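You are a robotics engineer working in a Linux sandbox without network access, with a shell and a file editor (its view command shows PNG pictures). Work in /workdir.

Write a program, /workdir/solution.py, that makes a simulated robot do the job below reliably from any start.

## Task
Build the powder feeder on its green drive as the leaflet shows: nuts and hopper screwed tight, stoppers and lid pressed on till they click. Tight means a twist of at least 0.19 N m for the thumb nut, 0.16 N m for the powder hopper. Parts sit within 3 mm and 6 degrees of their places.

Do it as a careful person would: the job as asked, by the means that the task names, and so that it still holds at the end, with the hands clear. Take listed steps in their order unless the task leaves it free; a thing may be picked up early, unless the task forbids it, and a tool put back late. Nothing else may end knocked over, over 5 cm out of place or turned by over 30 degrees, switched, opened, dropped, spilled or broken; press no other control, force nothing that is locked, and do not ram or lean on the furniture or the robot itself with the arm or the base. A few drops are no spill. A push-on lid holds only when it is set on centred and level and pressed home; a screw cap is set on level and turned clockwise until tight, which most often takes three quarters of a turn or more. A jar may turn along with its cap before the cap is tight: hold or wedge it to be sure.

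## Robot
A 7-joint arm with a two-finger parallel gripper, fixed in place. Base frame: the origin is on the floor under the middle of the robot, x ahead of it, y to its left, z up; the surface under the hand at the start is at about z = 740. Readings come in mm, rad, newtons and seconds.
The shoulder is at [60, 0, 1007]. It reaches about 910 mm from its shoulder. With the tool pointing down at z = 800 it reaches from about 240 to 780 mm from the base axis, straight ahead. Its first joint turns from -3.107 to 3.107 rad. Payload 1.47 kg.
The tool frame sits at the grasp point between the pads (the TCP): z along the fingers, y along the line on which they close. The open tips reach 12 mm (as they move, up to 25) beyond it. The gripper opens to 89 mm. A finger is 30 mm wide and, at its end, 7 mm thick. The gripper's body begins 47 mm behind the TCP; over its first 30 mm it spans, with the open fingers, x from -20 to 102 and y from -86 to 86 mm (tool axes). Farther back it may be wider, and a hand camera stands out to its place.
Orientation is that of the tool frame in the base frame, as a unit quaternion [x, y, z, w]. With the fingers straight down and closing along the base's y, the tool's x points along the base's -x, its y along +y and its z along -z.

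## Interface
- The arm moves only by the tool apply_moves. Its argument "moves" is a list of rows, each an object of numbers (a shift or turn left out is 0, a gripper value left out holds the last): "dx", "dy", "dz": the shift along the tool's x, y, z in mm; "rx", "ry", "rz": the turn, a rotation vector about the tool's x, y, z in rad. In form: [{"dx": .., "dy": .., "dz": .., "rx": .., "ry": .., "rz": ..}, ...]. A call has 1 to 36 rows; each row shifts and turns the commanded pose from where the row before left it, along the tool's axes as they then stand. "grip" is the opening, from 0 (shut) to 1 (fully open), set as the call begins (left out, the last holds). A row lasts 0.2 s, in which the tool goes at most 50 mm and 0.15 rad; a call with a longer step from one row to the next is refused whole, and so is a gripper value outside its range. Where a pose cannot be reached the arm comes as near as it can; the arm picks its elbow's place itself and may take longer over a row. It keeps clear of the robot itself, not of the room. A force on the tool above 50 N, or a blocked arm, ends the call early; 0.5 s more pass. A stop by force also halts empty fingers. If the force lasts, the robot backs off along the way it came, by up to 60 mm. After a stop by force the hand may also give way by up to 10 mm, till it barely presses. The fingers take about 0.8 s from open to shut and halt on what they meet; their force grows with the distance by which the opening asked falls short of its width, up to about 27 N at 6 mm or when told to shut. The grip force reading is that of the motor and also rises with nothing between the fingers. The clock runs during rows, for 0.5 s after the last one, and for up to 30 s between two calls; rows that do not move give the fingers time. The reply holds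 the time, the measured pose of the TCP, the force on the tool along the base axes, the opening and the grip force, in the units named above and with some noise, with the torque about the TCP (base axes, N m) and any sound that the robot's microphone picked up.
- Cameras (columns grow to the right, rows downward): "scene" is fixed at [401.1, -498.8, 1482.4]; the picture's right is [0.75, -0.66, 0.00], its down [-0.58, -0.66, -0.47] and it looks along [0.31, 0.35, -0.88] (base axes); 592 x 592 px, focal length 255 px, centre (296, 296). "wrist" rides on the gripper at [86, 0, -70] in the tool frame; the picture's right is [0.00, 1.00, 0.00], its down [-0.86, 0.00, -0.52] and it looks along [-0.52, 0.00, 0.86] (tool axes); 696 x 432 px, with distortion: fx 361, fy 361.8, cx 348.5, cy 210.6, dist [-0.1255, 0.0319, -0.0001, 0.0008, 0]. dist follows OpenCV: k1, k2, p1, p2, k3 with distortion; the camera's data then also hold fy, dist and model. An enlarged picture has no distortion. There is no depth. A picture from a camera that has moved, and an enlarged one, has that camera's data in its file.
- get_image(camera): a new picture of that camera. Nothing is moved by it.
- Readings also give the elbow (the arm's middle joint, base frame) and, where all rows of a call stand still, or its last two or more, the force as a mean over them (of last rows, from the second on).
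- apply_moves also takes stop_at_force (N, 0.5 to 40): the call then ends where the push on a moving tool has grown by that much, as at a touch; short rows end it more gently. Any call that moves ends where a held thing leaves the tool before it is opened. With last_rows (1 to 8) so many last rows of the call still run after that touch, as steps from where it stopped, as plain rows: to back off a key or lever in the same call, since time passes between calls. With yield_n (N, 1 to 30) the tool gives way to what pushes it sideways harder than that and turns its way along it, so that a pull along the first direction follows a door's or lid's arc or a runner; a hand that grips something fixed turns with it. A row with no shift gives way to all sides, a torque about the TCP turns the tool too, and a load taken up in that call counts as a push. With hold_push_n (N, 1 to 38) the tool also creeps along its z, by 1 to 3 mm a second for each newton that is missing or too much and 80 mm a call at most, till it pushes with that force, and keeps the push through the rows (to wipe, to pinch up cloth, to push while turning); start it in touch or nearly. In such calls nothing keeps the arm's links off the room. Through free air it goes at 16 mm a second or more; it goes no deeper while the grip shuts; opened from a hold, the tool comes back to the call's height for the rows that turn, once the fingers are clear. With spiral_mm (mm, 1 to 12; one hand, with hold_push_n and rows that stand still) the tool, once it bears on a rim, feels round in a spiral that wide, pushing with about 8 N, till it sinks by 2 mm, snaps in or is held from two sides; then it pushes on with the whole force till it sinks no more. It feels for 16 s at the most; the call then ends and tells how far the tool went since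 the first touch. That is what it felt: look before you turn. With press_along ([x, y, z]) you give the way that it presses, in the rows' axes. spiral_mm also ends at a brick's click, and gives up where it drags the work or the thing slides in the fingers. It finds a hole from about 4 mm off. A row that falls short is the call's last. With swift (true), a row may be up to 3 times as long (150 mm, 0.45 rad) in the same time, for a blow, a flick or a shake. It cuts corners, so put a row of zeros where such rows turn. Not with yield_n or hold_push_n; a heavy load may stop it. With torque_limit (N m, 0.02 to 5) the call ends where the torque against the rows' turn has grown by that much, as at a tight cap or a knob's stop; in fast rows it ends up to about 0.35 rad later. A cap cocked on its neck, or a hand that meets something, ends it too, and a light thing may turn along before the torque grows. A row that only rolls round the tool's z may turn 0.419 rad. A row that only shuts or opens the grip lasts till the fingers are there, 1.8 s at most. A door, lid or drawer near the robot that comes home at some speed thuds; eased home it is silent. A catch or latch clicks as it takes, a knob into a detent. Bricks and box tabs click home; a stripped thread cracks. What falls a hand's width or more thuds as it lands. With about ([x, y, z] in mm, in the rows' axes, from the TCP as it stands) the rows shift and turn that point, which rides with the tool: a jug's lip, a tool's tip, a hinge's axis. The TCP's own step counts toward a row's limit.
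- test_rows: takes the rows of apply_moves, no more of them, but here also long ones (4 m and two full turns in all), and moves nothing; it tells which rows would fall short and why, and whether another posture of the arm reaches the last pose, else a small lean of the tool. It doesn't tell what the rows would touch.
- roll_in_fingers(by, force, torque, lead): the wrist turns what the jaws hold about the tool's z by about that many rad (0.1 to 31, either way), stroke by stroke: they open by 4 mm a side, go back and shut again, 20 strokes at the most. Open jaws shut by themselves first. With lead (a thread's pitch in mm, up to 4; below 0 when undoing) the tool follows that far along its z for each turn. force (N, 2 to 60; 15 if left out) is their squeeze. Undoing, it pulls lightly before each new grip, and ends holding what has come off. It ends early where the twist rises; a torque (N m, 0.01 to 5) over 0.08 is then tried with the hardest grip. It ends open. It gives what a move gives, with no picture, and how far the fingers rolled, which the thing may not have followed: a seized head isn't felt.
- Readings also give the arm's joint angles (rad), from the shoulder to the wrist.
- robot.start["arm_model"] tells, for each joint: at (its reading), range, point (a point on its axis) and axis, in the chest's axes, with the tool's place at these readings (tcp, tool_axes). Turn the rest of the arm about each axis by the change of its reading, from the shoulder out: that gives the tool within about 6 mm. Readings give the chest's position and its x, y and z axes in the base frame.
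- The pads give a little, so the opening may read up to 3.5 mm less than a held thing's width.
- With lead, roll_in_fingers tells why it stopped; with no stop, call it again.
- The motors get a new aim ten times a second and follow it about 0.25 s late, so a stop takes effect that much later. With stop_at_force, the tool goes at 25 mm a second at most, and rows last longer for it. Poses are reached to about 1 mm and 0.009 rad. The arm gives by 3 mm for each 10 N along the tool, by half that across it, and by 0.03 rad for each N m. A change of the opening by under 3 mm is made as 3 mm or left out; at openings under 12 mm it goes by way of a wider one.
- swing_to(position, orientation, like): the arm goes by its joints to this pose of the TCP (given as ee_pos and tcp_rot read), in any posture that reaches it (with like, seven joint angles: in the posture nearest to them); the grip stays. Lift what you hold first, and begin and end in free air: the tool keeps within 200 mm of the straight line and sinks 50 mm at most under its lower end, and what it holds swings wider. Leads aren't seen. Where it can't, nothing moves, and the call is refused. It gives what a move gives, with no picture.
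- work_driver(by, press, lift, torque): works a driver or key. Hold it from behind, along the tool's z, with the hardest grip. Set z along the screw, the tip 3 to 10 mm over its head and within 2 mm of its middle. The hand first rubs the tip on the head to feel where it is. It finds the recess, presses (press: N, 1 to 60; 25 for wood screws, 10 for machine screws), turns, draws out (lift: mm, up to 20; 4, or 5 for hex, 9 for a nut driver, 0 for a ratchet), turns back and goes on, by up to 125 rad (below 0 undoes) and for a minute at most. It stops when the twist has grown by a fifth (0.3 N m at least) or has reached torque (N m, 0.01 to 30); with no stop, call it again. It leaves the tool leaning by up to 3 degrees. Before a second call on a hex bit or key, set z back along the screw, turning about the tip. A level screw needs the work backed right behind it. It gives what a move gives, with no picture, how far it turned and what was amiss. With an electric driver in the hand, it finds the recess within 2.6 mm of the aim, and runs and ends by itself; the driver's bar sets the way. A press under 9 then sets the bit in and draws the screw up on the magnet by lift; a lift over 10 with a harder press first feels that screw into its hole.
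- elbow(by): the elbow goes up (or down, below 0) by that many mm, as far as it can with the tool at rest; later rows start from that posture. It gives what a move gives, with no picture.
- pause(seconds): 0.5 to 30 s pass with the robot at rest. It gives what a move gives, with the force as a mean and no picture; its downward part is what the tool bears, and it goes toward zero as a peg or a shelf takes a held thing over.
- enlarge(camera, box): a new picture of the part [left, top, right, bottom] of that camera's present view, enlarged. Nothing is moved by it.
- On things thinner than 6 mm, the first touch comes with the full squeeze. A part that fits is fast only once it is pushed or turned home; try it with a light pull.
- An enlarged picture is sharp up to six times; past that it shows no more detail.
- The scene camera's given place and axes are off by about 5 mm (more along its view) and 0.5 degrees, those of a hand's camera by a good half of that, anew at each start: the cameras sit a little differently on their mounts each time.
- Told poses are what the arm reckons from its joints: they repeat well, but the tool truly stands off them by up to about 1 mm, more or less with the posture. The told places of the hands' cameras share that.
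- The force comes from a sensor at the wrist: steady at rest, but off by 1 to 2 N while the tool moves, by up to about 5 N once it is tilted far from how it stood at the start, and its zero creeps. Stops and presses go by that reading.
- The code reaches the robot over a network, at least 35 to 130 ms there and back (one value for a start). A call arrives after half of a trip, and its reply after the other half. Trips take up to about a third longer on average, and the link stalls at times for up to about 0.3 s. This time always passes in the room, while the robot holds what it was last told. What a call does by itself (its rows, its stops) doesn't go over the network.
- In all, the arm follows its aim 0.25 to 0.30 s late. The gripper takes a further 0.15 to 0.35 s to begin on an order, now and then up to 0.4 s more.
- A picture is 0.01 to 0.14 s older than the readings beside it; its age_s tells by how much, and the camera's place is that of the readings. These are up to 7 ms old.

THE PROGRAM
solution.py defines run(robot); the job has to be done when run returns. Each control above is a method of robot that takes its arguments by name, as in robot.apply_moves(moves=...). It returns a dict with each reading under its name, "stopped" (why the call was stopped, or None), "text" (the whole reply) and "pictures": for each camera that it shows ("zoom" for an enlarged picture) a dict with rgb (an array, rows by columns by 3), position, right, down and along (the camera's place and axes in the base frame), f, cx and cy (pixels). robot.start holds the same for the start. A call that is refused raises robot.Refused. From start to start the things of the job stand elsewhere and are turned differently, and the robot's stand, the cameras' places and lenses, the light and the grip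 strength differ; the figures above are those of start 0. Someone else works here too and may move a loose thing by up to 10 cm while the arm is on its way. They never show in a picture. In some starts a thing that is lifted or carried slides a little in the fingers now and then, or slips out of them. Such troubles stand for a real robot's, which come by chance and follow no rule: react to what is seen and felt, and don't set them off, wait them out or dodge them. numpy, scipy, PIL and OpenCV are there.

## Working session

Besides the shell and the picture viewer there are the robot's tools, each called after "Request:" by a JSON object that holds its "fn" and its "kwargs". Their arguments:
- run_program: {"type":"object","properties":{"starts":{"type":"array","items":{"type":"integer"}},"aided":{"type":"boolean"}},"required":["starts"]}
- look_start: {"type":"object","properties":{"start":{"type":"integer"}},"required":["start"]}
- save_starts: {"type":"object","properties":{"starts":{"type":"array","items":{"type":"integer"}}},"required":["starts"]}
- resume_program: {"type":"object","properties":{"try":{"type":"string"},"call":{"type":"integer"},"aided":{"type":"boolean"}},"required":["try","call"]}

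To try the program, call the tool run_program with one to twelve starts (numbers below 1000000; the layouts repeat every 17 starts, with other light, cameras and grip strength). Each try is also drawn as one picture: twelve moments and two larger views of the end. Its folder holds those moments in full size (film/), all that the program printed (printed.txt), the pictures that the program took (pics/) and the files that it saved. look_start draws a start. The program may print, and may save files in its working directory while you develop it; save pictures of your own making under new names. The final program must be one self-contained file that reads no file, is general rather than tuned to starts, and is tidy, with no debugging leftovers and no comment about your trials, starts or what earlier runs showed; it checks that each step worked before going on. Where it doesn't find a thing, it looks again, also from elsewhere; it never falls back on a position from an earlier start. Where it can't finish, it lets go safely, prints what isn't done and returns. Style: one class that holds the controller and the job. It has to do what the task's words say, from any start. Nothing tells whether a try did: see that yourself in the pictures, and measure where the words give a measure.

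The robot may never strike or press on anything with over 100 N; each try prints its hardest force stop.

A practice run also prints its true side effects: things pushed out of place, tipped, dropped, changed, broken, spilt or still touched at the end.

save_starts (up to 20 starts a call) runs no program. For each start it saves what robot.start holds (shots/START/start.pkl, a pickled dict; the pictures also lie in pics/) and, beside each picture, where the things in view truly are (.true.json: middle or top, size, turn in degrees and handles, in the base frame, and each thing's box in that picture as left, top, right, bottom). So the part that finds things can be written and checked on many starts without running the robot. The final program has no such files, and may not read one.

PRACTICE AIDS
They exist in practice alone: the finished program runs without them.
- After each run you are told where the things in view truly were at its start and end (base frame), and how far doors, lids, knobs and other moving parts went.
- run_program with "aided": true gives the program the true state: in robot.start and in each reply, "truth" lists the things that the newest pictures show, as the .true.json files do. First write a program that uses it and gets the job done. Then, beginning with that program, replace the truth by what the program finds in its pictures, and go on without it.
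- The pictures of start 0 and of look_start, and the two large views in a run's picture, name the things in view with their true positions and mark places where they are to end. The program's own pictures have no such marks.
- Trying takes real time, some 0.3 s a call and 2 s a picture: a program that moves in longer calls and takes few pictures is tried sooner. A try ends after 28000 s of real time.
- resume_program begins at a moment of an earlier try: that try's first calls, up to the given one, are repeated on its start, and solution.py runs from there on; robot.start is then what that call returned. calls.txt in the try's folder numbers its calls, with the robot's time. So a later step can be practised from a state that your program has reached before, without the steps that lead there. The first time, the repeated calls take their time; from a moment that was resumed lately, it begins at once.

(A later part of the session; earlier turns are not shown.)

Request:
{"fn": "run_program", "kwargs": {"starts": [171,172,173,175], "aided": true}}

```text
start 171: the program ran to its end; ended at 1658 s after 550 calls; force stops 0; side effects: none; picture: runs/030_start171/film.png
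truly, at the start (base frame, mm): white thrust washer middle [712.0, 85.0, 771.0], turned 90.0 degrees; metering disc middle [794.0, -360.0, 748.0], turned 89.0 degrees; chamber ring middle [770.0, -255.0, 753.0], turned 90.0 degrees; chamber cover middle [642.0, -271.0, 752.0], turned -83.0 degrees; brass washer middle [660.0, 80.0, 771.0], turned 90.0 degrees; brass washer middle [660.0, 130.0, 771.0], turned 90.0 degrees; spreader shoe middle [608.0, 80.0, 760.0], turned 90.0 degrees; suction shoe middle [608.0, 130.0, 760.0], turned 90.0 degrees; stirrer middle [785.0, 120.0, 795.0], turned 90.0 degrees; thumb nut middle [680.0, 181.0, 770.0], turned 91.0 degrees; thumb nut middle [660.0, 230.0, 770.0], turned 90.0 degrees; gas stopper middle [608.0, 180.0, 768.0], turned 90.0 degrees; outlet stopper middle [608.0, 230.0, 768.0], turned 90.0 degrees; powder hopper middle [525.0, -309.0, 788.0], turned -65.0 degrees; hopper lid middle [890.0, 183.0, 757.0], turned 60.0 degrees
truly, at the end (base frame, mm): white thrust washer middle [712.0, 85.0, 771.0], turned 90.0 degrees; metering disc middle [794.0, -360.0, 748.0], turned 89.0 degrees; chamber ring middle [650.0, -79.0, 793.0], turned 60.0 degrees; chamber cover middle [650.0, -80.0, 818.0], turned -89.0 degrees; brass washer middle [660.0, 80.0, 771.0], turned 90.0 degrees; brass washer middle [660.0, 130.0, 771.0], turned 90.0 degrees; spreader shoe middle [623.0, -63.0, 812.0], turned 23.0 degrees; suction shoe middle [608.0, 130.0, 760.0], turned 90.0 degrees; thumb nut middle [680.0, 181.0, 770.0], turned 91.0 degrees; thumb nut middle [660.0, 230.0, 770.0], turned 90.0 degrees; gas stopper middle [608.0, 180.0, 768.0], turned 90.0 degrees; outlet stopper middle [608.0, 230.0, 768.0], turned 90.0 degrees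; powder hopper middle [666.0, -80.0, 864.0], turned -42.0 degrees; hopper lid middle [666.0, -80.0, 921.0], turned 94.0 degrees
Looking again: the white shoe slipped out of the fingers.
Looking again: the fingers could not get round the white shoe.
Looking again: the white shoe slipped out of the fingers.
Looking again: the powder hopper slipped out of the fingers.
Looking again: the stirrer slipped out of the fingers.
Looking again: the fingers could not get round the stirrer.
Looking again: the hopper lid slipped out of the fingers.
Looking again: the hopper lid is not where it was seen.
Looking again: the hopper lid is not where it was seen.
Looking again: the hopper lid is not where it was seen.
Looking again: the hopper lid is not where it was seen.
Looking again: the hopper lid is not where it was seen.
Looking again: the hopper lid is not where it was seen.
The feeder is built.

start 172: the program ran to its end; ended at 1316 s after 479 calls; force stops 0; side effects: none; picture: runs/030_start172/film.png
truly, at the start (base frame, mm): white thrust washer middle [712.0, 85.0, 771.0], turned 90.0 degrees; metering disc middle [801.0, -395.0, 748.0], turned 75.0 degrees; chamber ring middle [761.0, -212.0, 753.0], turned 76.0 degrees; chamber cover middle [599.0, -285.0, 752.0], turned -108.0 degrees; brass washer middle [660.0, 80.0, 771.0], turned 90.0 degrees; brass washer middle [660.0, 130.0, 771.0], turned 90.0 degrees; spreader shoe middle [608.0, 80.0, 760.0], turned 90.0 degrees; suction shoe middle [608.0, 130.0, 760.0], turned 90.0 degrees; stirrer middle [785.0, 120.0, 795.0], turned 90.0 degrees; thumb nut middle [698.0, 183.0, 770.0], turned 86.0 degrees; thumb nut middle [680.0, 240.0, 770.0], turned 85.0 degrees; gas stopper middle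 [608.0, 180.0, 768.0], turned 90.0 degrees; outlet stopper middle [608.0, 230.0, 768.0], turned 90.0 degrees; powder hopper middle [555.0, -444.0, 788.0], turned -129.0 degrees; hopper lid middle [765.0, 245.0, 757.0], turned 96.0 degrees
truly, at the end (base frame, mm): white thrust washer middle [712.0, 85.0, 771.0], turned 90.0 degrees; metering disc middle [801.0, -395.0, 748.0], turned 75.0 degrees; chamber ring middle [651.0, -80.0, 793.0], turned 96.0 degrees; chamber cover middle [650.0, -80.0, 818.0], turned -89.0 degrees; brass washer middle [660.0, 80.0, 771.0], turned 90.0 degrees; brass washer middle [660.0, 130.0, 771.0], turned 90.0 degrees; spreader shoe middle [583.0, -9.0, 757.0], turned -2.0 degrees; suction shoe middle [608.0, 130.0, 760.0], turned 90.0 degrees; thumb nut middle [698.0, 183.0, 770.0], turned 86.0 degrees; thumb nut middle [680.0, 240.0, 770.0], turned 85.0 degrees; gas stopper middle [608.0, 180.0, 768.0], turned 90.0 degrees; outlet stopper middle [608.0, 230.0, 768.0], turned 90.0 degrees; powder hopper middle [666.0, -79.0, 864.0], turned -98.0 degrees; hopper lid middle [666.0, -79.0, 922.0], turned 97.0 degrees
Looking again: the white shoe slipped out of the fingers.
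Looking again: the fingers could not get round the white shoe.
Looking again: the fingers met something on their way round the white shoe.
Looking again: the fingers met something on their way round the white shoe.
Looking again: the fingers could not get round the white shoe.
Looking again: the fingers met something on their way round the white shoe.
Looking again: the fingers met something on their way round the white shoe.
Looking again: the powder hopper slipped out of the fingers.
Looking again: the stirrer slipped out of the fingers.
Looking again: the hopper lid slipped out of the fingers.
Stopped: the hopper lid did not click home. Not done: hopper, stirrer and lid.

start 173: the program ran to its end; ended at 1086 s after 395 calls; force stops 0; side effects: none; picture: runs/030_start173/film.png
truly, at the start (base frame, mm): white thrust washer middle [712.0, 85.0, 771.0], turned 90.0 degrees; metering disc middle [744.0, -383.0, 748.0], turned 105.0 degrees; chamber ring middle [744.0, -234.0, 753.0], turned 124.0 degrees; chamber cover middle [565.0, -255.0, 752.0], turned -62.0 degrees; brass washer middle [660.0, 80.0, 771.0], turned 90.0 degrees; brass washer middle [660.0, 130.0, 771.0], turned 90.0 degrees; spreader shoe middle [608.0, 80.0, 760.0], turned 90.0 degrees; suction shoe middle [608.0, 130.0, 760.0], turned 90.0 degrees; stirrer middle [785.0, 120.0, 795.0], turned 90.0 degrees; thumb nut middle [695.0, 181.0, 770.0], turned 103.0 degrees; thumb nut middle [675.0, 235.0, 770.0], turned 96.0 degrees; gas stopper middle [608.0, 180.0, 768.0], turned 90.0 degrees; outlet stopper middle [608.0, 230.0, 768.0], turned 90.0 degrees; powder hopper middle [554.0, -447.0, 788.0], turned -86.0 degrees; hopper lid middle [835.0, 229.0,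 757.0], turned 52.0 degrees
truly, at the end (base frame, mm): white thrust washer middle [712.0, 85.0, 771.0], turned 90.0 degrees; metering disc middle [744.0, -383.0, 748.0], turned 105.0 degrees; chamber ring middle [650.0, -79.0, 793.0], turned 93.0 degrees; chamber cover middle [650.0, -80.0, 818.0], turned -89.0 degrees; brass washer middle [660.0, 80.0, 771.0], turned 90.0 degrees; brass washer middle [660.0, 130.0, 771.0], turned 90.0 degrees; spreader shoe middle [624.0, -63.0, 812.0], turned 76.0 degrees; suction shoe middle [608.0, 130.0, 760.0], turned 90.0 degrees; thumb nut middle [695.0, 181.0, 770.0], turned 103.0 degrees; thumb nut middle [675.0, 235.0, 770.0], turned 96.0 degrees; gas stopper middle [608.0, 180.0, 768.0], turned 90.0 degrees; outlet stopper middle [608.0, 230.0, 768.0], turned 90.0 degrees; powder hopper middle [666.0, -79.0, 864.0], turned -51.0 degrees; hopper lid middle [666.0, -79.0, 921.0], turned 36.0 degrees
Looking again: the white shoe slipped out of the fingers.
Looking again: the powder hopper slipped out of the fingers.
Looking again: the stirrer slipped out of the fingers.
Looking again: the hopper lid slipped out of the fingers.
Looking again: the hopper lid is not where it was seen.
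Looking again: the hopper lid is not where it was seen.
Looking again: the hopper lid is not where it was seen.
Looking again: the hopper lid is not where it was seen.
Looking again: the hopper lid is not where it was seen.
Looking again: the hopper lid is not where it was seen.
The feeder is built.

start 175: the program ran to its end; ended at 2011 s after 664 calls; force stops 0; side effects: none; picture: runs/030_start175/film.png
truly, at the start (base frame, mm): white thrust washer middle [712.0, 85.0, 771.0], turned 90.0 degrees; metering disc middle [751.0, -379.0, 748.0], turned 65.0 degrees; chamber ring middle [705.0, -218.0, 753.0], turned 116.0 degrees; chamber cover middle [531.0, -225.0, 752.0], turned -123.0 degrees; brass washer middle [660.0, 80.0, 771.0], turned 90.0 degrees; brass washer middle [660.0, 130.0, 771.0], turned 90.0 degrees; spreader shoe middle [608.0, 80.0, 760.0], turned 90.0 degrees; suction shoe middle [608.0, 130.0, 760.0], turned 90.0 degrees; stirrer middle [785.0, 120.0, 795.0], turned 90.0 degrees; thumb nut middle [668.0, 168.0, 770.0], turned 83.0 degrees; thumb nut middle [679.0, 216.0, 770.0], turned 93.0 degrees; gas stopper middle [608.0, 180.0, 768.0], turned 90.0 degrees; outlet stopper middle [608.0, 230.0, 768.0], turned 90.0 degrees; powder hopper middle [634.0, -417.0, 788.0], turned -109.0 degrees; hopper lid middle [764.0, 249.0, 757.0], turned 79.0 degrees
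truly, at the end (base frame, mm): white thrust washer middle [712.0, 85.0, 771.0], turned 90.0 degrees; metering disc middle [751.0, -379.0, 748.0], turned 65.0 degrees; chamber ring middle [649.0, -80.0, 793.0], turned 106.0 degrees; chamber cover middle [650.0, -80.0, 818.0], turned -89.0 degrees; brass washer middle [660.0, 80.0, 771.0], turned 90.0 degrees; brass washer middle [660.0, 130.0, 771.0], turned 90.0 degrees; spreader shoe middle [624.0, -64.0, 812.0], turned -58.0 degrees; suction shoe middle [608.0, 130.0, 760.0], turned 90.0 degrees; stirrer middle [730.0, 30.0, 760.0], turned 75.0 degrees; thumb nut middle [668.0, 168.0, 770.0], turned 83.0 degrees; thumb nut middle [679.0, 216.0, 770.0], turned 93.0 degrees; gas stopper middle [608.0, 180.0, 768.0], turned 90.0 degrees; outlet stopper middle [608.0, 230.0, 768.0], turned 90.0 degrees; powder hopper middle [666.0, -80.0, 864.0], turned -95.0 degrees; hopper lid middle [666.0, -80.0, 921.0], turned 61.0 degrees
Looking again: the white shoe slipped out of the fingers.
Looking again: the fingers could not get round the white shoe.
Looking again: the powder hopper slipped out of the fingers.
Looking again: the stirrer slipped out of the fingers.
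Looking again: the fingers could not get round the stirrer.
Looking again: the fingers could not get round the stirrer.
Looking again: the fingers could not get round the stirrer.
Looking again: the fingers could not get round the stirrer.
Looking again: the fingers could not get round the stirrer.
Looking again: the fingers could not get round the stirrer.
Looking again: the hopper lid slipped out of the fingers.
Looking again: the hopper lid is not where it was seen.
Looking again: the hopper lid is not where it was seen.
Looking again: the hopper lid is not where it was seen.
Looking again: the hopper lid is not where it was seen.
Looking again: the hopper lid is not where it was seen.
Looking again: the hopper lid is not where it was seen.
The feeder is built.
```

```bash
cd /workdir; for s in 171 172; do echo == $s; dev/sum 030_start$s | awk '/^PICK white shoe/{f=1} f' | grep -vE "^(first|second|in hand|short|LOCATE)" | grep -v "in tool" | awk '!(/^ true/ && prev~/^ true/){print} {prev=$0}' | cut -c1-110; done
```

```text
== 171
PICK white shoe
 true [608. 80. 760.] [743. 778.] tilt 0 yaw 90.0
grasp [607.2 80.52 791.87] 28.37 0.0 0.0 18.0 13.21 0.0 False
 true [608. 80. 761.] [743. 778.] tilt 0 yaw 90.0
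FORCED DROP white shoe 0.23 [606.3 80.4 883.3]
MISHAP the white shoe slipped out of the fingers
PICK white shoe
inspect white shoe [618. 31.47 749.74] 89.88 -70.69 0.67
 true [619. 31. 749.] [738. 760.] tilt 90 yaw 19.0
sweep [651.92 31.47 773.31] 90.0 0.0 [-85. 0. 0.]
MISHAP the fingers could not get round the white shoe
PICK white shoe
inspect white shoe [549.35 31.47 749.69] 90.27 -90.42 0.57
 true [550. 31. 749.] [738. 760.] tilt 90 yaw 0.0
grasp [549.27 20.06 769.05] -90.41 6.0 4.5 18.0 124.7 90.0 True
 true [550. 31. 749.] [738. 760.] tilt 90 yaw 0.0
MISHAP the white shoe slipped out of the fingers
PICK white shoe
inspect white shoe [550.1 43.19 750.16] 90.69 -93.82 0.48
 true [550. 43. 749.] [738. 760.] tilt 90 yaw -3.0
grasp [549.29 31.22 766.41] -93.82 0.03 3.0 18.0 106.16 90.0 True
 true [551. 43. 749.] [738. 760.] tilt 90 yaw -4.0
PICK white shoe
inspect white shoe [430.53 240.4 749.06] 89.56 -56.93 0.65
 true [431. 240. 749.] [738. 759.] tilt 90 yaw 33.0
grasp [447.72 214.02 765.24] 123.04 66.0 3.0 18.0 116.99 0.0 False
 true [431. 241. 749.] [738. 760.] tilt 89 yaw 33.0
SLID
blocked 18.59 [-0.06 0.47 18.55]
height white shoe [-0.52 0.1 0.37] [-0.48 -0.08 0.27] 0.56
 true [623. -62. 812.] [795. 830.] tilt 0 yaw 22.0
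RESULT ok white shoe 3 466.8
PICK powder hopper
 true [ 525. -309. 788.] [740. 836.] tilt 0 yaw -65.0
grasp [ 524.16 -308.44 835.46] -33.6 0.0 0.0 54.0 5.82 0.0 False
 true [ 525. -309. 788.] [740. 836.] tilt 0 yaw -65.0
FORCED DROP powder hopper 0.92 [665.3 -79. 951.6]
MISHAP the powder hopper slipped out of the fingers
inspect powder hopper [665.09 -79.18 867.28] 0.07 -162.12 0.77
 true [665. -79. 867.] [819. 915.] tilt 0 yaw -46.0
RESULT ok powder hopper 1 47.5
height powder hopper [-0.17 0.24 2.81] [0.01 0.22 2.94] 0.75
 true [665. -79. 867.] [819. 915.] tilt 0 yaw -46.0
height powder hopper [ 0.43 -0.16 0.2 ] [ 0.03 -0.11 -0.1 ] 0.71
 true [666. -80. 864.] [816. 912.] tilt 0 yaw -42.0
PICK stirrer
 true [785. 120. 795.] [744. 846.] tilt 0 yaw 90.0
grasp [783.2 120.38 857.96] 9.45 12.0 0.0 12.0 23.62 0.0 False
 true [785. 120. 795.] [744. 846.] tilt 0 yaw 90.0
FORCED DROP stirrer 0.32 [ 759.6 91.1 1045.2]
MISHAP the stirrer slipped out of the fingers
PICK stirrer
inspect stirrer [737.7 3.83 762.42] 91.79 -81.58 0.59
 true [738. 3. 760.] [731. 789.] tilt 90 yaw -172.0
sweep [697.85 26.85 771.32] 60.0 0.0 [ 38.97 -22.5 0. ]
MISHAP the fingers could not get round the stirrer
PICK stirrer
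inspect stirrer [772.38 -17.44 760.8 ] 89.83 -98.9 0.55
 true [773. -18. 760.] [731. 789.] tilt 90 yaw 170.0
grasp [765.82 -59.34 778.81] -98.9 6.0 0.0 12.0 132.14 90.0 True
 true [773. -18. 760.] [731. 789.] tilt 90 yaw 171.0
PICK stirrer
inspect stirrer [ 451.27 -221.88 760.9 ] 90.29 61.49 0.61
 true [ 451. -222. 760.] [731. 789.] tilt 90 yaw -29.0
grasp [ 481.12 -166.89 778.25] -118.54 60.0 0.0 12.0 90.89 0.0 False
 true [ 451. -222. 760.] [731. 789.] tilt 90 yaw -28.0
height stirrer [ 0.04 0.25 -0.47] [ 0.04 0.02 -0.36] 0.39
 true [666. -80. 881.] [830. 932.] tilt 0 yaw -60.0
RESULT ok stirrer 2 393.4
PICK hopper lid
 true [890. 183. 757.] [740. 774.] tilt 0 yaw 60.0
grasp [882.28 184.18 786.14] -7.53 42.0 0.0 24.0 55.26 0.0 False
 true [890. 184. 757.] [740. 774.] tilt 0 yaw 61.0
FORCED DROP hopper lid 0.86 [658.6 -81.1 998.6]
MISHAP the hopper lid slipped out of the fingers
inspect hopper lid [665.19 -79.51 902.35] 179.73 -166.31 0.81
 true [666. -80. 922.] [905. 939.] tilt 0 yaw 94.0
PICK hopper lid
inspect hopper lid [665.44 -79.45 902.64] 179.63 126.79 0.72
 true [666. -80. 922.] [905. 939.] tilt 0 yaw 94.0
MISHAP the hopper lid is not where it was seen
PICK hopper lid
inspect hopper lid [599.98 406.34 695.37] 104.15 -89.67 0.28
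 true [666. -80. 922.] [905. 939.] tilt 0 yaw 94.0
MISHAP the hopper lid is not where it was seen
PICK hopper lid
inspect hopper lid [509.91 392.77 751.48] 104.03 -89.91 0.29
 true [666. -80. 922.] [905. 939.] tilt 0 yaw 94.0
MISHAP the hopper lid is not where it was seen
PICK hopper lid
inspect hopper lid [456.15 408.2 682.92] 104.09 -89.29 0.29
 true [666. -80. 922.] [905. 939.] tilt 0 yaw 94.0
MISHAP the hopper lid is not where it was seen
PICK hopper lid
inspect hopper lid [541.52 404.5 702.97] 104.06 -89.57 0.32
 true [666. -80. 922.] [905. 939.] tilt 0 yaw 94.0
MISHAP the hopper lid is not where it was seen
PICK hopper lid
inspect hopper lid [513.21 402.58 738.49] 76.0 89.94 0.27
 true [666. -80. 922.] [905. 939.] tilt 0 yaw 94.0
MISHAP the hopper lid is not where it was seen
RESULT FAILED hopper lid 7 too many
height hopper lid [-0.12 -0.18 -0.33] [-0.04 -0.19 -0.22] 0.78
 true [666. -80. 921.] [904. 938.] tilt 0 yaw 94.0
== 172
PICK white shoe
 true [608. 80. 760.] [743. 778.] tilt 0 yaw 90.0
grasp [608.08 80.18 791.42] 8.32 0.0 0.0 18.0 11.96 0.0 False
 true [608. 80. 761.] [743. 778.] tilt 0 yaw 90.0
FORCED DROP white shoe 0.58 [616.7 8.7 883.4]
MISHAP the white shoe slipped out of the fingers
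inspect white shoe [617.84 -60.84 801.61] 151.03 164.43 0.18
 true [619. -20. 831.] [814. 849.] tilt 0 yaw 78.0
PICK white shoe
inspect white shoe [618.65 -20.21 831.41] 0.09 64.44 0.82
 true [619. -20. 831.] [814. 849.] tilt 0 yaw 78.0
sweep [643.62 -34.67 838.89] -30.0 0.0 [-21.65 12.5 0. ]
MISHAP the fingers could not get round the white shoe
PICK white shoe
inspect white shoe [583.09 -9.45 757.36] 179.88 129.24 0.47
 true [583. -9. 757.] [740. 775.] tilt 180 yaw -1.0
grasp [573.9 1.92 766.99] -51.03 60.0 1.5 18.0 136.39 179.88 True
MISHAP the fingers met something on their way round the white shoe
PICK white shoe
inspect white shoe [583. -9.32 757.33] 179.81 106.65 0.49
 true [583. -9. 757.] [740. 775.] tilt 180 yaw -1.0
grasp [573.79 2.05 766.95] -51.14 60.0 1.5 18.0 173.94 179.81 True
MISHAP the fingers met something on their way round the white shoe
PICK white shoe
inspect white shoe [582.96 -9.31 757.39] 179.81 -28.53 0.62
 true [583. -9. 757.] [740. 775.] tilt 180 yaw -2.0
sweep [603.84 12.64 769.06] -90.0 30.0 [-45. 0. 0.]
MISHAP the fingers could not get round the white shoe
PICK white shoe
inspect white shoe [582.91 -9.13 757.13] 179.95 107.92 0.48
 true [583. -9. 757.] [740. 775.] tilt 180 yaw -2.0
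grasp [573.72 2.21 766.77] -51.03 60.0 1.5 18.0 127.98 179.95 True
MISHAP the fingers met something on their way round the white shoe
PICK white shoe
inspect white shoe [582.82 -9.17 757.07] 179.77 95.33 0.56
 true [583. -9. 757.] [740. 775.] tilt 180 yaw -2.0
grasp [573.6 2.19 766.68] -51.22 60.0 1.5 18.0 166.45 179.77 True
MISHAP the fingers met something on their way round the white shoe
RESULT FAILED white shoe 7 too many
PICK powder hopper
 true [ 555. -444. 788.] [740. 836.] tilt 0 yaw -129.0
grasp [ 554.61 -444.45 835.83] -41.94 0.0 0.0 54.0 5.73 0.0 False
 true [ 554. -444. 788.] [740. 836.] tilt 0 yaw -129.0
FORCED DROP powder hopper 0.79 [ 654.7 -116.1 951.5]
MISHAP the powder hopper slipped out of the fingers
inspect powder hopper [ 656.64 -112.78 861.9 ] 0.28 -177.75 0.78
 true [ 656. -113. 862.] [814. 910.] tilt 0 yaw -101.0
PICK powder hopper
inspect powder hopper [ 656.38 -112.89 861.91] 0.2 154.56 0.83
 true [ 656. -113. 862.] [814. 910.] tilt 0 yaw -101.0
grasp [ 656.15 -112.79 909.49] -10.71 0.0 0.0 54.0 16.14 0.0 False
 true [ 656. -113. 862.] [814. 910.] tilt 0 yaw -101.0
height powder hopper [ 0.1 -0.23 3.28] [-0.02 -0.2 3.13] 0.8
 true [666. -80. 867.] [819. 915.] tilt 0 yaw -101.0
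RESULT ok powder hopper 1 116.5
height powder hopper [ 0.36 -0.19 2.96] [ 0.02 -0.14 2.69] 0.76
 true [666. -80. 867.] [819. 915.] tilt 0 yaw -101.0
height powder hopper [-0.09 0.15 -0.18] [ 0.01 0.14 -0.1 ] 0.82
 true [666. -79. 864.] [816. 912.] tilt 0 yaw -98.0
PICK stirrer
 true [785. 120. 795.] [744. 846.] tilt 0 yaw 90.0
grasp [784.04 120.03 857.47] 9.41 12.0 0.0 12.0 23.6 0.0 False
 true [785. 120. 795.] [744. 846.] tilt 0 yaw 90.0
FORCED DROP stirrer 1.06 [ 664.7 -80.7 1044.7]
MISHAP the stirrer slipped out of the fingers
inspect stirrer [666.68 -79.28 880.47] 0.24 19.08 0.66
 true [666. -79. 881.] [829. 932.] tilt 1 yaw 77.0
RESULT ok stirrer 1 63.3
PICK hopper lid
 true [765. 245. 757.] [740. 774.] tilt 0 yaw 96.0
grasp [763.54 244.79 784.78] 19.18 12.0 0.0 24.0 23.66 0.0 False
 true [765. 245. 757.] [740. 774.] tilt 0 yaw 96.0
FORCED DROP hopper lid 0.44 [723.9 114.3 997.1]
MISHAP the hopper lid slipped out of the fingers
PICK hopper lid
inspect hopper lid [813.52 61.54 756.77] 0.14 135.41 0.86
 true [813. 61. 757.] [740. 774.] tilt 0 yaw 107.0
grasp [812.16 61.45 785.24] 4.67 12.0 0.0 24.0 28.26 0.0 False
 true [813. 61. 757.] [740. 774.] tilt 0 yaw 107.0
height hopper lid [-0.16 0.33 1.26] [-0.01 0.31 1.55] 0.78
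 true [666. -79. 922.] [905. 939.] tilt 0 yaw 97.0
RESULT ok hopper lid 1 155.3
height hopper lid [-0.13 0.24 1.01] [0. 0.22 1.21] 0.82
 true [666. -79. 922.] [905. 939.] tilt 0 yaw 97.0
```

```bash
cd /workdir && grep -n "RESULT ok hopper lid" runs/030_start172/log.txt; tail -32 runs/030_start172/log.txt | grep -v "^  pic" | sed -e "s/{'moves': /{/; s/ mean force: \[[^]]*\]//; s/  */ /g" | cut -c1-200; echo; tail -28 runs/030_start171/log.txt | grep -v "^  pic" | sed -e "s/{'moves': /{/; s/ mean force: \[[^]]*\]//; s/  */ /g" | cut -c1-200
```

```text
876:RESULT ok hopper lid 1 155.3
in hand hopper lid [-0.24 -0.05 -0.02] [-0.02 0.06 -0. ] 0.78
 true [813. 61. 757.] [740. 774.] tilt 0 yaw 107.0
 #459 {6} t 1278.9 [812.5 61.3 817.3] F [ 0.2 0.3 -1. ] Mz -0.02 gap 23.2 q3/7 -0.01 -0.0
 #460 {24} t 1284.5 [664.8 -79.4 992.9] F [ 0.4 -0.2 -0.8] Mz 0.0 gap 23.2 q3/7 -0.07 -0.06
in hand hopper lid [-0.02 -0.06 0.06] [-0.13 -0.01 -0.03] 0.83
 true [666. -79. 965.] [948. 982.] tilt 0 yaw 97.0 in tool [-4.65 -0.46 27.54]
place [665.02 -79.56 950.37] -5.09 11.94 0.0
 #462 {3} t 1286.2 [664.5 -79.3 981.8] F [ 0.5 -0.2 -0.5] Mz 0.0 gap 23.2 q3/7 -0.07 -0.07
 #463 {2} t 1287.2 [664.6 -79.4 982. ] F [ 0.4 -0.1 -0.5] Mz -0.01 gap 23.2 q3/7 -0.07 -0.07
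 (real s 9.67 )
 #464 {35, 'stop_at_force': 5} t 1294.8 [664.9 -79.2 950.2] F [ 0.7 -0.5 2.2] Mz 0.01 gap 23.2 q3/7 -0.07 -0.07 
short by -0.17 [ 0.09 0.55 -0.17]
 #465 {4, 'grip': 0.35} t 1296.6 [664.9 -79. 947.8] F [ 0.3 -0.1 -0.5] Mz 0.0 gap 31.6 q3/7 -0.07 -0.07 | heard: snap
 #466 {7} t 1298.6 [664.2 -79.5 984.3] F [ 0.4 0. -0.3] Mz -0.01 gap 31.6 q3/7 -0.07 -0.06
height hopper lid [-0.16 0.33 1.26] [-0.01 0.31 1.55] 0.78
 true [666. -79. 922.] [905. 939.] tilt 0 yaw 97.0
RESULT ok hopper lid 1 155.3
 #468 {4, 'grip': 0.0} t 1300.6 [664.1 -79.5 984.3] F [0.2 0.2 0.1] Mz -0.02 gap 0.0 q3/7 -0.07 -0.06
 #469 {5} t 1302.2 [666.2 -80. 981.3] F [ 0.2 -0.1 0. ] Mz -0.01 gap 0.0 q3/7 -0.08 -0.02
 #470 {3} t 1303.4 [666.3 -79.6 968. ] F [ 0.4 0. -0.1] Mz -0.01 gap 0.0 q3/7 -0.07 -0.02
 #471 {10, 'stop_at_force': 4} t 1305.8 [666.3 -79.7 963.6] F [0.3 0.3 0.4] Mz -0.01 gap 0.0 q3/7 -0.07 -0.02 stopped in row 9: TOUCH
 #472 {6} t 1307.6 [666.1 -79.8 991.8] F [ 0.4 0.2 -0.5] Mz 0.0 gap 0.0 q3/7 -0.08 -0.02
height hopper lid [-0.13 0.24 1.01] [0. 0.22 1.21] 0.82
 true [666. -79. 922.] [905. 939.] tilt 0 yaw 97.0
 #474 {4, 'grip': 0.09} t 1309.6 [666.2 -79.8 991.8] F [ 0.3 0. -0.8] Mz -0.01 gap 8.1 q3/7 -0.08 -0.02
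 #475 {4} t 1311.0 [ 665.8 -79.4 1041.7] F [ 0.3 0. -0.8] Mz -0.01 gap 8.1 q3/7 -0.08 -0.01 
 #476 {4, 'grip': 1.0} t 1313.4 [ 665.9 -79.5 1041.9] F [ 0.2 -0.1 -0.7] Mz -0.01 gap 88.7 q3/7 -0.08 -0.02
 #477 {7} t 1315.4 [ 559.3 -0.7 1070. ] F [ 0.6 -0.1 -0.3] Mz 0.0 gap 88.7 q3/7 -0.02 -0.01

inspect hopper lid [513.21 402.58 738.49] 76.0 89.94 0.27
 true [666. -80. 922.] [905. 939.] tilt 0 yaw 94.0
MISHAP the hopper lid is not where it was seen
STATE mishap531 after call 531
RESULT FAILED hopper lid 7 too many
TRUE hopper lid [666. -80. 922.] tilt 0 yaw 94.0
 #533 {4, 'grip': 1.0} t 1630.2 [503.5 332. 864.7] F [-0.7 -0.7 1. ] Mz -0.07 gap 88.8 q3/7 0.63 -2.25
 #534 {4} t 1631.7 [502.9 331.7 914.6] F [-0.5 -0.6 0.9] Mz -0.05 gap 88.8 q3/7 0.64 -1.94 
 #535 elbow {'by': 150} t 1632.7 [502.9 331.8 914.6] F [-0.5 -0.6 0.8] Mz -0.06 gap 88.8 q3/7 0.64 -1.94 out of reach, approached as far as the arm can: row 1
 #536 elbow {'by': 150} t 1633.7 [502.9 331.8 914.7] F [-0.5 -0.6 0.8] Mz -0.06 gap 88.8 q3/7 0.64 -1.94 out of reach, approached as far as the arm can: row 1
 #537 {4, 'grip': 0.0} t 1636.4 [502.9 331.8 914.7] F [-0.6 -0.7 0.9] Mz -0.06 gap 0.0 q3/7 0.64 -1.94
 #538 {15} t 1640.1 [666.2 -78.8 982. ] F [-0.7 -0.3 -0.1] Mz -0.02 gap 0.0 q3/7 0.19 0.05
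 #539 {3} t 1641.3 [666. -78.5 968.7] F [-0.6 -0.3 0. ] Mz -0.01 gap 0.0 q3/7 0.19 0.05
 #540 {3} t 1642.6 [665.5 -79.4 969.2] F [-0.6 -0.2 0. ] Mz -0.02 gap 0.0 q3/7 0.18 0.05
 #541 {10, 'stop_at_force': 4} t 1645.3 [665.5 -79.3 963.6] F [-0.7 -0.3 1. ] Mz -0.01 gap 0.0 q3/7 0.18 0.05 stopped in row 10: TOUCH
 #542 {8} t 1647.6 [665.2 -79.3 962.2] F [-0.6 -0.2 11. ] Mz -0.01 gap 0.0 q3/7 0.18 0.05 heard: snap
 #543 {7} t 1649.7 [664.3 -79.1 992.2] F [-0.6 -0.3 -0.3] Mz -0.01 gap 0.0 q3/7 0.18 0.05
height hopper lid [-0.12 -0.18 -0.33] [-0.04 -0.19 -0.22] 0.78
 true [666. -80. 921.] [904. 938.] tilt 0 yaw 94.0
STAGE hopper, stirrer and lid
STATE hopper after call 544
 #545 {4, 'grip': 0.09} t 1651.8 [664.3 -79.1 992.1] F [-0.8 -0.3 -0.1] Mz -0.01 gap 8.0 q3/7 0.18 0.05
 #546 {4} t 1653.3 [ 664.8 -78.2 1041.7] F [-0.7 -0.3 -0.1] Mz -0.01 gap 8.0 q3/7 0.18 0.05 
 #547 {4, 'grip': 1.0} t 1655.8 [ 664.7 -78.8 1042.3] F [-0.6 -0.4 0. ] Mz -0.01 gap 88.8 q3/7 0.18 0.05
 #548 {7} t 1657.9 [ 560.3 -0. 1069.3] F [-0.4 -0.3 -0.1] Mz 0.0 gap 88.8 q3/7 0.23 -0.02
```

```bash
cd /workdir && grep -nE "^(grasp|sweep)" -A7 runs/030_start172/log.txt | grep -v "pic\|STATE" | sed -e "s/{'moves': /{/; s/ mean force: \[[^]]*\]//; s/  */ /g" | cut -c1-200 | sed -n 24,75p
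```

```text
--
268:sweep [643.62 -34.67 838.89] -30.0 0.0 [-21.65 12.5 0. ]
269- #132 {4, 'grip': 0.0} t 340.4 [618.2 -20.4 891.3] F [ 0.5 0. -0.6] Mz -0.01 gap 0.0 q3/7 -0.12 -0.03
270- #133 {7} t 342.4 [643.3 -34.4 891.5] F [ 0.4 0.3 -0.3] Mz -0.01 gap 0.0 q3/7 -0.19 0.4
271- #134 {27, 'stop_at_force': 5} t 348.5 [644.1 -35.1 838.7] F [ 0.7 -0.1 0. ] Mz -0.01 gap 0.0 q3/7 -0.18 0.39 
272- #135 {7, 'stop_at_force': 10} t 350.5 [622.4 -22.4 838.7] F [0.5 0.1 0. ] Mz 0.0 gap 0.0 q3/7 -0.18 0.41 
273- #136 {1} t 351.3 [625. -24.1 838.6] F [ 0.7 -0.3 -0.2] Mz -0.01 gap 0.0 q3/7 -0.18 0.41 
274-MISHAP the fingers could not get round the white shoe
--
330:grasp [573.9 1.92 766.99] -51.03 60.0 1.5 18.0 136.39 179.88 True
331- (real s 15.34 )
332- #162 {1} t 445.7 [601.5 -10. 855.8] F [ 1.1 -0.4 0. ] Mz -0.02 gap 88.4 q3/7 -0.3 -0.1 
333- #163 {4, 'grip': 0.3} t 448.1 [601.2 -10.1 855.1] F [ 0.5 -0.5 -0.3] Mz -0.01 gap 27.3 q3/7 -0.3 -0.1
334- #164 {16} t 451.9 [574.7 4.2 820.4] F [-0.2 2.2 3.8] Mz 0.04 gap 27.3 q3/7 -1.22 2.33
335- #165 {3} t 453.1 [575.4 7.5 809.6] F [-1.4 7. 9.2] Mz 0.12 gap 28.1 q3/7 -1.21 2.37
336- #166 {3} t 454.3 [575.3 7.2 809.3] F [-2.1 10.2 10. ] Mz 0.23 gap 28.1 q3/7 -1.22 2.38
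337- #167 {3} t 455.5 [574.5 6.8 809.1] F [-0.1 12.9 10.1] Mz 0.32 gap 28.7 q3/7 -1.23 2.39
--
398:grasp [573.79 2.05 766.95] -51.14 60.0 1.5 18.0 173.94 179.81 True
399- (real s 15.72 )
400- #197 {1} t 556.6 [600.6 -11.6 854.7] F [ 0.5 -0.1 -0.4] Mz -0.02 gap 88.7 q3/7 -0.24 -0.07 
401- #198 {4, 'grip': 0.3} t 558.8 [601. -11.6 855.1] F [ 0.6 0. -0.5] Mz -0.02 gap 26.4 q3/7 -0.24 -0.07
402- #199 {16} t 562.6 [574.7 4. 820.2] F [-1.8 2.4 4.9] Mz 0.0 gap 26.7 q3/7 -1.1 2.48
403- #200 {3} t 563.8 [575.7 7.5 809.2] F [-1.3 6.2 9.4] Mz 0.09 gap 28.1 q3/7 -1.08 2.52
404- #201 {3} t 565.0 [574.4 6.7 808.9] F [-2.5 8.6 8.9] Mz 0.15 gap 28.1 q3/7 -1.09 2.53
405- #202 {3} t 566.2 [573.4 5.7 809.2] F [-3.6 11.2 9.3] Mz 0.23 gap 28.1 q3/7 -1.09 2.54
--
462:sweep [603.84 12.64 769.06] -90.0 30.0 [-45. 0. 0.]
463- (real s 9.28 )
464- #235 {1} t 656.5 [597.5 -0.8 861.4] F [ 0.8 -0.1 -0.4] Mz -0.01 gap 88.7 q3/7 -0.03 -0.44 
465- #236 {4, 'grip': 0.0} t 658.9 [598.7 -0.5 862.3] F [ 0.4 0.4 -0.2] Mz -0.01 gap 0.0 q3/7 -0.03 -0.43
466- #237 {20} t 663.5 [612.6 13.9 828.1] F [-0.5 1.9 4.6] Mz -0.12 gap 0.0 q3/7 -0.45 1.99
467- #238 {27, 'stop_at_force': 5} t 664.7 [612.7 14.1 829.1] F [0.1 1.2 3.4] Mz -0.06 gap 0.0 q3/7 -0.45 2.0 stopped in row 3: TOUCH
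468- #239 {12, 'stop_at_force': 10} t 667.7 [567.4 12.5 828.5] F [0.9 0. 0. ] Mz -0.08 gap 0.0 q3/7 -0.48 2.06 
469- #240 {1} t 668.5 [569.9 12.4 828.3] F [ 0.4 -0.4 0.3] Mz -0.05 gap 0.0 q3/7 -0.47 2.05 
--
529:grasp [573.72 2.21 766.77] -51.03 60.0 1.5 18.0 127.98 179.95 True
530- (real s 12.62 )
531- #269 {1} t 765.9 [600.4 -9.5 853.9] F [ 0.4 0.2 -0.4] Mz -0.01 gap 88.7 q3/7 -0.51 -0.17 
532- #270 {4, 'grip': 0.3} t 768.3 [600.8 -9.6 854.3] F [ 0.6 0. -0.3] Mz -0.01 gap 27.3 q3/7 -0.51 -0.17
533- #271 {16} t 772.1 [574.1 4.7 819.1] F [-0.1 2.6 3.9] Mz 0.0 gap 27.3 q3/7 -1.23 1.5
534- #272 {3} t 773.3 [575.6 7.9 808.6] F [-1.9 6.5 9. ] Mz 0.17 gap 27.5 q3/7 -1.21 1.53
535- #273 {3} t 774.5 [575.3 7.4 808.6] F [ 0.1 10.1 9.2] Mz 0.21 gap 28.4 q3/7 -1.21 1.52
536- #274 {3} t 775.7 [575.1 7. 808.5] F [-0.5 13.1 9.3] Mz 0.3 gap 28.7 q3/7 -1.21 1.52
--
600:grasp [573.6 2.19 766.68] -51.22 60.0 1.5 18.0 166.45 179.77 True
601- (real s 14.62 )
602- #307 {1} t 880.5 [595.5 -2.7 853.8] F [ 0.6 -0.2 0.1] Mz -0.01 gap 88.4 q3/7 -0.42 -0.56 
603- #308 {4, 'grip': 0.3} t 882.7 [595.5 -2.7 854.3] F [ 0.7 -0.1 0.4] Mz -0.01 gap 26.7 q3/7 -0.42 -0.56
604- #309 {20} t 887.3 [574.4 4.2 819.1] F [-0.1 2.3 4.5] Mz 0.06 gap 26.7 q3/7 -1.24 1.54
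605- #310 {3} t 888.5 [575.1 7.7 809.2] F [-2.2 7.1 9.8] Mz 0.17 gap 27.3 q3/7 -1.21 1.56
606- #311 {3} t 889.7 [574.9 7.4 809.1] F [-3.5 10.2 10.5] Mz 0.24 gap 27.5 q3/7 -1.21 1.56
```

```bash
cd /workdir && for s in 173 175; do echo == $s; dev/sum 030_start$s | awk '/^PICK white shoe/{f=1} f' | grep -vE "^(first|second|in hand|short|LOCATE)" | grep -v "in tool" | awk '!(/^ true/ && prev~/^ true/){print} {prev=$0}' | cut -c1-110 | grep -v "^PICK"; done
```

```text
== 173
 true [608. 80. 760.] [743. 778.] tilt 0 yaw 90.0
grasp [608.02 79.82 791.63] 8.28 0.0 0.0 18.0 11.96 0.0 False
 true [608. 80. 761.] [743. 778.] tilt 0 yaw 90.0
FORCED DROP white shoe 0.83 [624.8 -62.1 883.7]
MISHAP the white shoe slipped out of the fingers
inspect white shoe [624.79 -62.38 812.33] 0.1 -122.41 0.59
 true [625. -62. 812.] [795. 830.] tilt 0 yaw 76.0
RESULT ok white shoe 1 65.4
 true [ 554. -447. 788.] [740. 836.] tilt 0 yaw -86.0
grasp [ 553.48 -447.41 835.88] -42.2 0.0 0.0 54.0 5.75 0.0 False
 true [ 553. -447. 788.] [740. 836.] tilt 0 yaw -86.0
FORCED DROP powder hopper 1.09 [665.9 -78.9 951.6]
MISHAP the powder hopper slipped out of the fingers
inspect powder hopper [666.49 -79.17 866.92] 0.22 -152.72 0.89
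 true [666. -79. 867.] [819. 915.] tilt 0 yaw -58.0
RESULT ok powder hopper 1 54.0
height powder hopper [-0.05 -0.32 2.61] [-0.04 -0.32 2.62] 0.81
 true [666. -79. 867.] [819. 915.] tilt 0 yaw -58.0
height powder hopper [-0.08 -0.7 0.1 ] [-0.07 -0.7 0.1 ] 0.86
 true [666. -80. 864.] [816. 912.] tilt 0 yaw -51.0
 true [785. 120. 795.] [744. 846.] tilt 0 yaw 90.0
grasp [784.12 120.03 857.97] 9.4 12.0 0.0 12.0 23.61 0.0 False
 true [785. 120. 795.] [744. 846.] tilt 0 yaw 90.0
FORCED DROP stirrer 0.71 [ 681.2 -50.9 1044.6]
MISHAP the stirrer slipped out of the fingers
inspect stirrer [680.5 -58.21 898.74] 80.29 -125.6 0.28
 true [665. -87. 927.] [872. 981.] tilt 36 yaw 79.0
inspect stirrer [665.74 -86.2 927.18] 36.78 -103.05 0.76
 true [665. -87. 927.] [872. 981.] tilt 36 yaw 79.0
grasp [ 659.51 -116.18 979.25] 69.53 36.24 0.0 12.0 40.11 0.0 False
 true [665. -87. 927.] [872. 981.] tilt 36 yaw 78.0
height stirrer [ 0.97 -0.65 1.32] [ 0.08 -0.56 0.22] 0.62
 true [666. -79. 881.] [830. 932.] tilt 0 yaw 0.0
RESULT ok stirrer 1 224.9
 true [835. 229. 757.] [740. 774.] tilt 0 yaw 52.0
grasp [832.62 228.44 786.9 ] 16.46 24.0 0.0 24.0 35.85 0.0 False
 true [835. 229. 757.] [740. 774.] tilt 0 yaw 52.0
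FORCED DROP hopper lid 0.83 [664.1 -77.5 999.8]
MISHAP the hopper lid slipped out of the fingers
inspect hopper lid [666.21 -79.09 902.32] 179.92 172.29 0.88
 true [666. -79. 922.] [905. 939.] tilt 0 yaw 36.0
inspect hopper lid [666. -79.09 902.46] 179.79 141.73 0.89
 true [666. -79. 922.] [905. 939.] tilt 0 yaw 36.0
MISHAP the hopper lid is not where it was seen
inspect hopper lid [682.26 409.26 712.1 ] 75.75 90.07 0.32
 true [666. -79. 922.] [905. 939.] tilt 0 yaw 36.0
MISHAP the hopper lid is not where it was seen
inspect hopper lid [861.75 369.59 793.63] 116.19 -89.78 0.12
 true [666. -79. 922.] [905. 939.] tilt 0 yaw 36.0
MISHAP the hopper lid is not where it was seen
inspect hopper lid [662.41 383.24 790.12] 103.77 -90.82 0.17
 true [666. -79. 922.] [905. 939.] tilt 0 yaw 36.0
MISHAP the hopper lid is not where it was seen
inspect hopper lid [878.81 373.08 783.37] 117.74 -89.89 0.17
 true [666. -79. 922.] [905. 939.] tilt 0 yaw 36.0
MISHAP the hopper lid is not where it was seen
inspect hopper lid [794.03 390.29 766.8 ] 100.66 -89.94 0.17
 true [666. -79. 922.] [905. 939.] tilt 0 yaw 36.0
MISHAP the hopper lid is not where it was seen
RESULT FAILED hopper lid 7 too many
height hopper lid [-0.75 -0.49 -0.32] [-0.17 -0.55 0.55] 0.87
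 true [666. -79. 921.] [904. 938.] tilt 0 yaw 36.0
== 175
 true [608. 80. 760.] [743. 778.] tilt 0 yaw 90.0
grasp [607.43 79.59 791.05] 8.26 0.0 0.0 18.0 11.96 0.0 False
 true [608. 80. 761.] [743. 778.] tilt 0 yaw 90.0
FORCED DROP white shoe 0.26 [607.3 79.6 882.7]
MISHAP the white shoe slipped out of the fingers
inspect white shoe [613.08 15.98 756.91] 179.71 -156.0 0.6
 true [614. 17. 757.] [740. 775.] tilt 180 yaw -84.0
sweep [645.26 24.11 775.45] -105.0 15.0 [-82.1 22. 0. ]
MISHAP the fingers could not get round the white shoe
inspect white shoe [540.83 32.69 756.99] 179.77 134.07 0.68
 true [546. 33. 757.] [740. 775.] tilt 180 yaw -83.0
grasp [533.94 48.27 765.06] -65.94 66.0 1.5 18.0 123.36 90.0 True
 true [542. 33. 757.] [740. 775.] tilt 180 yaw -83.0
inspect white shoe [431.6 241.44 748.69] 90.01 -54.98 0.68
 true [432. 242. 749.] [740. 758.] tilt 90 yaw 32.0
grasp [449.66 215.65 764.8 ] 125.02 66.0 3.0 18.0 117.66 0.0 False
 true [432. 242. 749.] [740. 758.] tilt 90 yaw 34.0
height white shoe [0.56 0.17 0.13] [0.5 0.28 0.21] 0.6
 true [625. -63. 812.] [795. 830.] tilt 0 yaw -59.0
RESULT ok white shoe 2 363.1
 true [ 634. -417. 788.] [740. 836.] tilt 0 yaw -109.0
grasp [ 633. -416.87 836.37] -36.05 6.0 0.0 54.0 11.66 0.0 False
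 true [ 634. -416. 788.] [740. 836.] tilt 0 yaw -109.0
FORCED DROP powder hopper 0.32 [ 636.6 -379.6 952.4]
MISHAP the powder hopper slipped out of the fingers
inspect powder hopper [ 689.57 -273.06 767.29] 90.65 57.67 0.61
 true [ 690. -273. 767.] [734. 800.] tilt 90 yaw -32.0
grasp [ 690.93 -270.91 779.17] 57.67 24.0 0.0 54.0 147.78 0.0 True
 true [ 690. -273. 767.] [734. 800.] tilt 90 yaw -32.0
inspect powder hopper [ 411.03 -279.78 787.55] 0.05 81.13 0.79
 true [ 412. -280. 788.] [740. 836.] tilt 0 yaw -129.0
grasp [ 410.97 -280.01 835.14] -38.6 0.0 0.0 54.0 15.84 0.0 False
 true [ 411. -280. 788.] [740. 836.] tilt 0 yaw -129.0
height powder hopper [ 0.31 -0.02 3.14] [0.04 0.02 2.81] 0.8
 true [666. -80. 867.] [819. 915.] tilt 0 yaw -99.0
RESULT ok powder hopper 1 217.6
height powder hopper [-0. -0.21 2.96] [-0.02 -0.2 2.95] 0.78
 true [666. -80. 867.] [819. 915.] tilt 0 yaw -99.0
height powder hopper [-0.19 -0.37 -0.04] [-0.06 -0.39 0.06] 0.74
 true [666. -80. 864.] [816. 912.] tilt 0 yaw -95.0
 true [785. 120. 795.] [744. 846.] tilt 0 yaw 90.0
grasp [783.66 119.21 856.4 ] 9.35 12.0 0.0 12.0 23.44 0.0 False
 true [785. 120. 795.] [744. 846.] tilt 0 yaw 90.0
FORCED DROP stirrer 0.46 [ 749. 62.9 1043.1]
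MISHAP the stirrer slipped out of the fingers
inspect stirrer [688.53 39.55 759.32] 87.99 169.92 0.61
 true [689. 40. 761.] [738. 784.] tilt 90 yaw 80.0
sweep [627.42 55.92 793.16] -15.0 0.0 [ 82.1 -22. 0. ]
MISHAP the fingers could not get round the stirrer
inspect stirrer [729.93 29.16 757.78] 87.71 165.12 0.6
 true [730. 30. 760.] [740. 780.] tilt 90 yaw 75.0
sweep [688.38 70.71 797.62] -45.0 0.0 [ 17.68 -17.68 0. ]
MISHAP the fingers could not get round the stirrer
inspect stirrer [729.73 28.93 757.76] 87.62 164.92 0.6
 true [730. 30. 760.] [740. 780.] tilt 90 yaw 75.0
sweep [688.13 70.53 797.62] -45.0 0.0 [ 17.68 -17.68 0. ]
MISHAP the fingers could not get round the stirrer
inspect stirrer [729.82 28.85 757.96] 87.68 164.78 0.6
 true [730. 30. 760.] [740. 780.] tilt 90 yaw 75.0
sweep [688.18 70.49 797.83] -45.0 0.0 [ 17.68 -17.68 0. ]
MISHAP the fingers could not get round the stirrer
inspect stirrer [729.9 29.03 758.02] 87.67 165.32 0.61
 true [730. 30. 760.] [740. 780.] tilt 90 yaw 75.0
sweep [688.4 70.53 797.84] -45.0 0.0 [ 17.68 -17.68 0. ]
MISHAP the fingers could not get round the stirrer
inspect stirrer [729.72 28.87 757.64] 87.56 164.95 0.6
 true [730. 30. 760.] [740. 780.] tilt 90 yaw 75.0
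sweep [688.13 70.46 797.47] -45.0 0.0 [ 17.68 -17.68 0. ]
MISHAP the fingers could not get round the stirrer
RESULT FAILED stirrer 7 too many
 true [764. 249. 757.] [740. 774.] tilt 0 yaw 79.0
grasp [763.06 248.03 784.46] 19.43 12.0 0.0 24.0 23.63 0.0 False
 true [764. 249. 757.] [740. 774.] tilt 0 yaw 79.0
FORCED DROP hopper lid 1.02 [664.8 -80.4 992.8]
MISHAP the hopper lid slipped out of the fingers
inspect hopper lid [665.73 -80.93 901.22] 179.55 -177.66 0.84
 true [666. -80. 922.] [905. 939.] tilt 0 yaw 61.0
inspect hopper lid [665.71 -80.94 901.51] 179.51 -166.2 0.74
 true [666. -80. 922.] [905. 939.] tilt 0 yaw 61.0
MISHAP the hopper lid is not where it was seen
inspect hopper lid [640.73 398.33 726.6 ] 106.17 -90.06 0.31
 true [666. -80. 922.] [905. 939.] tilt 0 yaw 61.0
MISHAP the hopper lid is not where it was seen
inspect hopper lid [667.56 376.76 789.14] 110.72 -90.57 0.16
 true [666. -80. 922.] [905. 939.] tilt 0 yaw 61.0
MISHAP the hopper lid is not where it was seen
inspect hopper lid [701.3 394.52 764.7 ] 77.32 89.74 0.15
 true [666. -80. 922.] [905. 939.] tilt 0 yaw 61.0
MISHAP the hopper lid is not where it was seen
inspect hopper lid [650.25 394.62 738.15] 105.71 -90.22 0.31
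 true [666. -80. 922.] [905. 939.] tilt 0 yaw 61.0
MISHAP the hopper lid is not where it was seen
inspect hopper lid [788.76 373.39 822.58] 71.37 89.95 0.15
 true [666. -80. 922.] [905. 939.] tilt 0 yaw 61.0
MISHAP the hopper lid is not where it was seen
RESULT FAILED hopper lid 7 too many
height hopper lid [-0.47 -0.26 -0.23] [-0.1 -0.31 0.27] 0.81
 true [666. -80. 921.] [904. 938.] tilt 0 yaw 61.0
```

```bash
cd /workdir && grep -n "^grasp \[549.27" -A14 runs/030_start171/log.txt | grep -v "STATE" | sed -e "s/{'moves': /{/; s/ mean force: \[[^]]*\]//; s/  */ /g" | cut -c1-200
```

```text
308:grasp [549.27 20.06 769.05] -90.41 6.0 4.5 18.0 124.7 90.0 True
309- (real s 17.02 )
310- #148 {4, 'grip': 0.3} t 437.3 [565. 23.2 833.3] F [-0.5 0.4 0. ] Mz 0.0 gap 26.5 q3/7 -0.18 -0.05
311- #149 {17} t 441.4 [549.9 19.4 802.9] F [-0.5 0.3 -0.2] Mz 0.0 gap 26.5 q3/7 -0.5 1.58
312- #150 {3} t 442.6 [549.4 20.2 789.5] F [-0.4 0.3 0. ] Mz 0.0 gap 26.5 q3/7 -0.48 1.57
313- #151 {12, 'stop_at_force': 5} t 445.7 [549.4 19.7 766.4] F [-0.5 0.3 0.4] Mz 0.01 gap 26.5 q3/7 -0.46 1.55 
314- #152 {4, 'grip': 0.0} t 448.0 [549.4 19.7 766.6] F [-0.3 0.2 0.3] Mz 0.0 gap 17.6 q3/7 -0.46 1.55
315- pic v0153
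316-in hand white shoe [-0.42 0.07 0.73] [ 0.05 0.59 -0.48] 0.68
317- true [550. 31. 749.] [738. 760.] tilt 90 yaw 0.0
318- #154 {6} t 450.2 [549.3 20. 798.5] F [-0.4 0.2 -0.3] Mz 0.01 gap 0.0 q3/7 -0.49 1.58 | stopped in row 6: the held thing left the tool; the commanded pose is now the measured one
319-MISHAP the white shoe slipped out of the fingers
321- #155 {4, 'grip': 0.09} t 452.3 [549.3 20. 798.3] F [-0.4 0.3 -0.2] Mz 0.01 gap 8.0 q3/7 -0.49 1.58
322- #156 {4} t 453.8 [549.4 19.7 848.3] F [-0.3 0.3 -0.2] Mz 0.0 gap 8.0 q3/7 -0.53 1.62 
```

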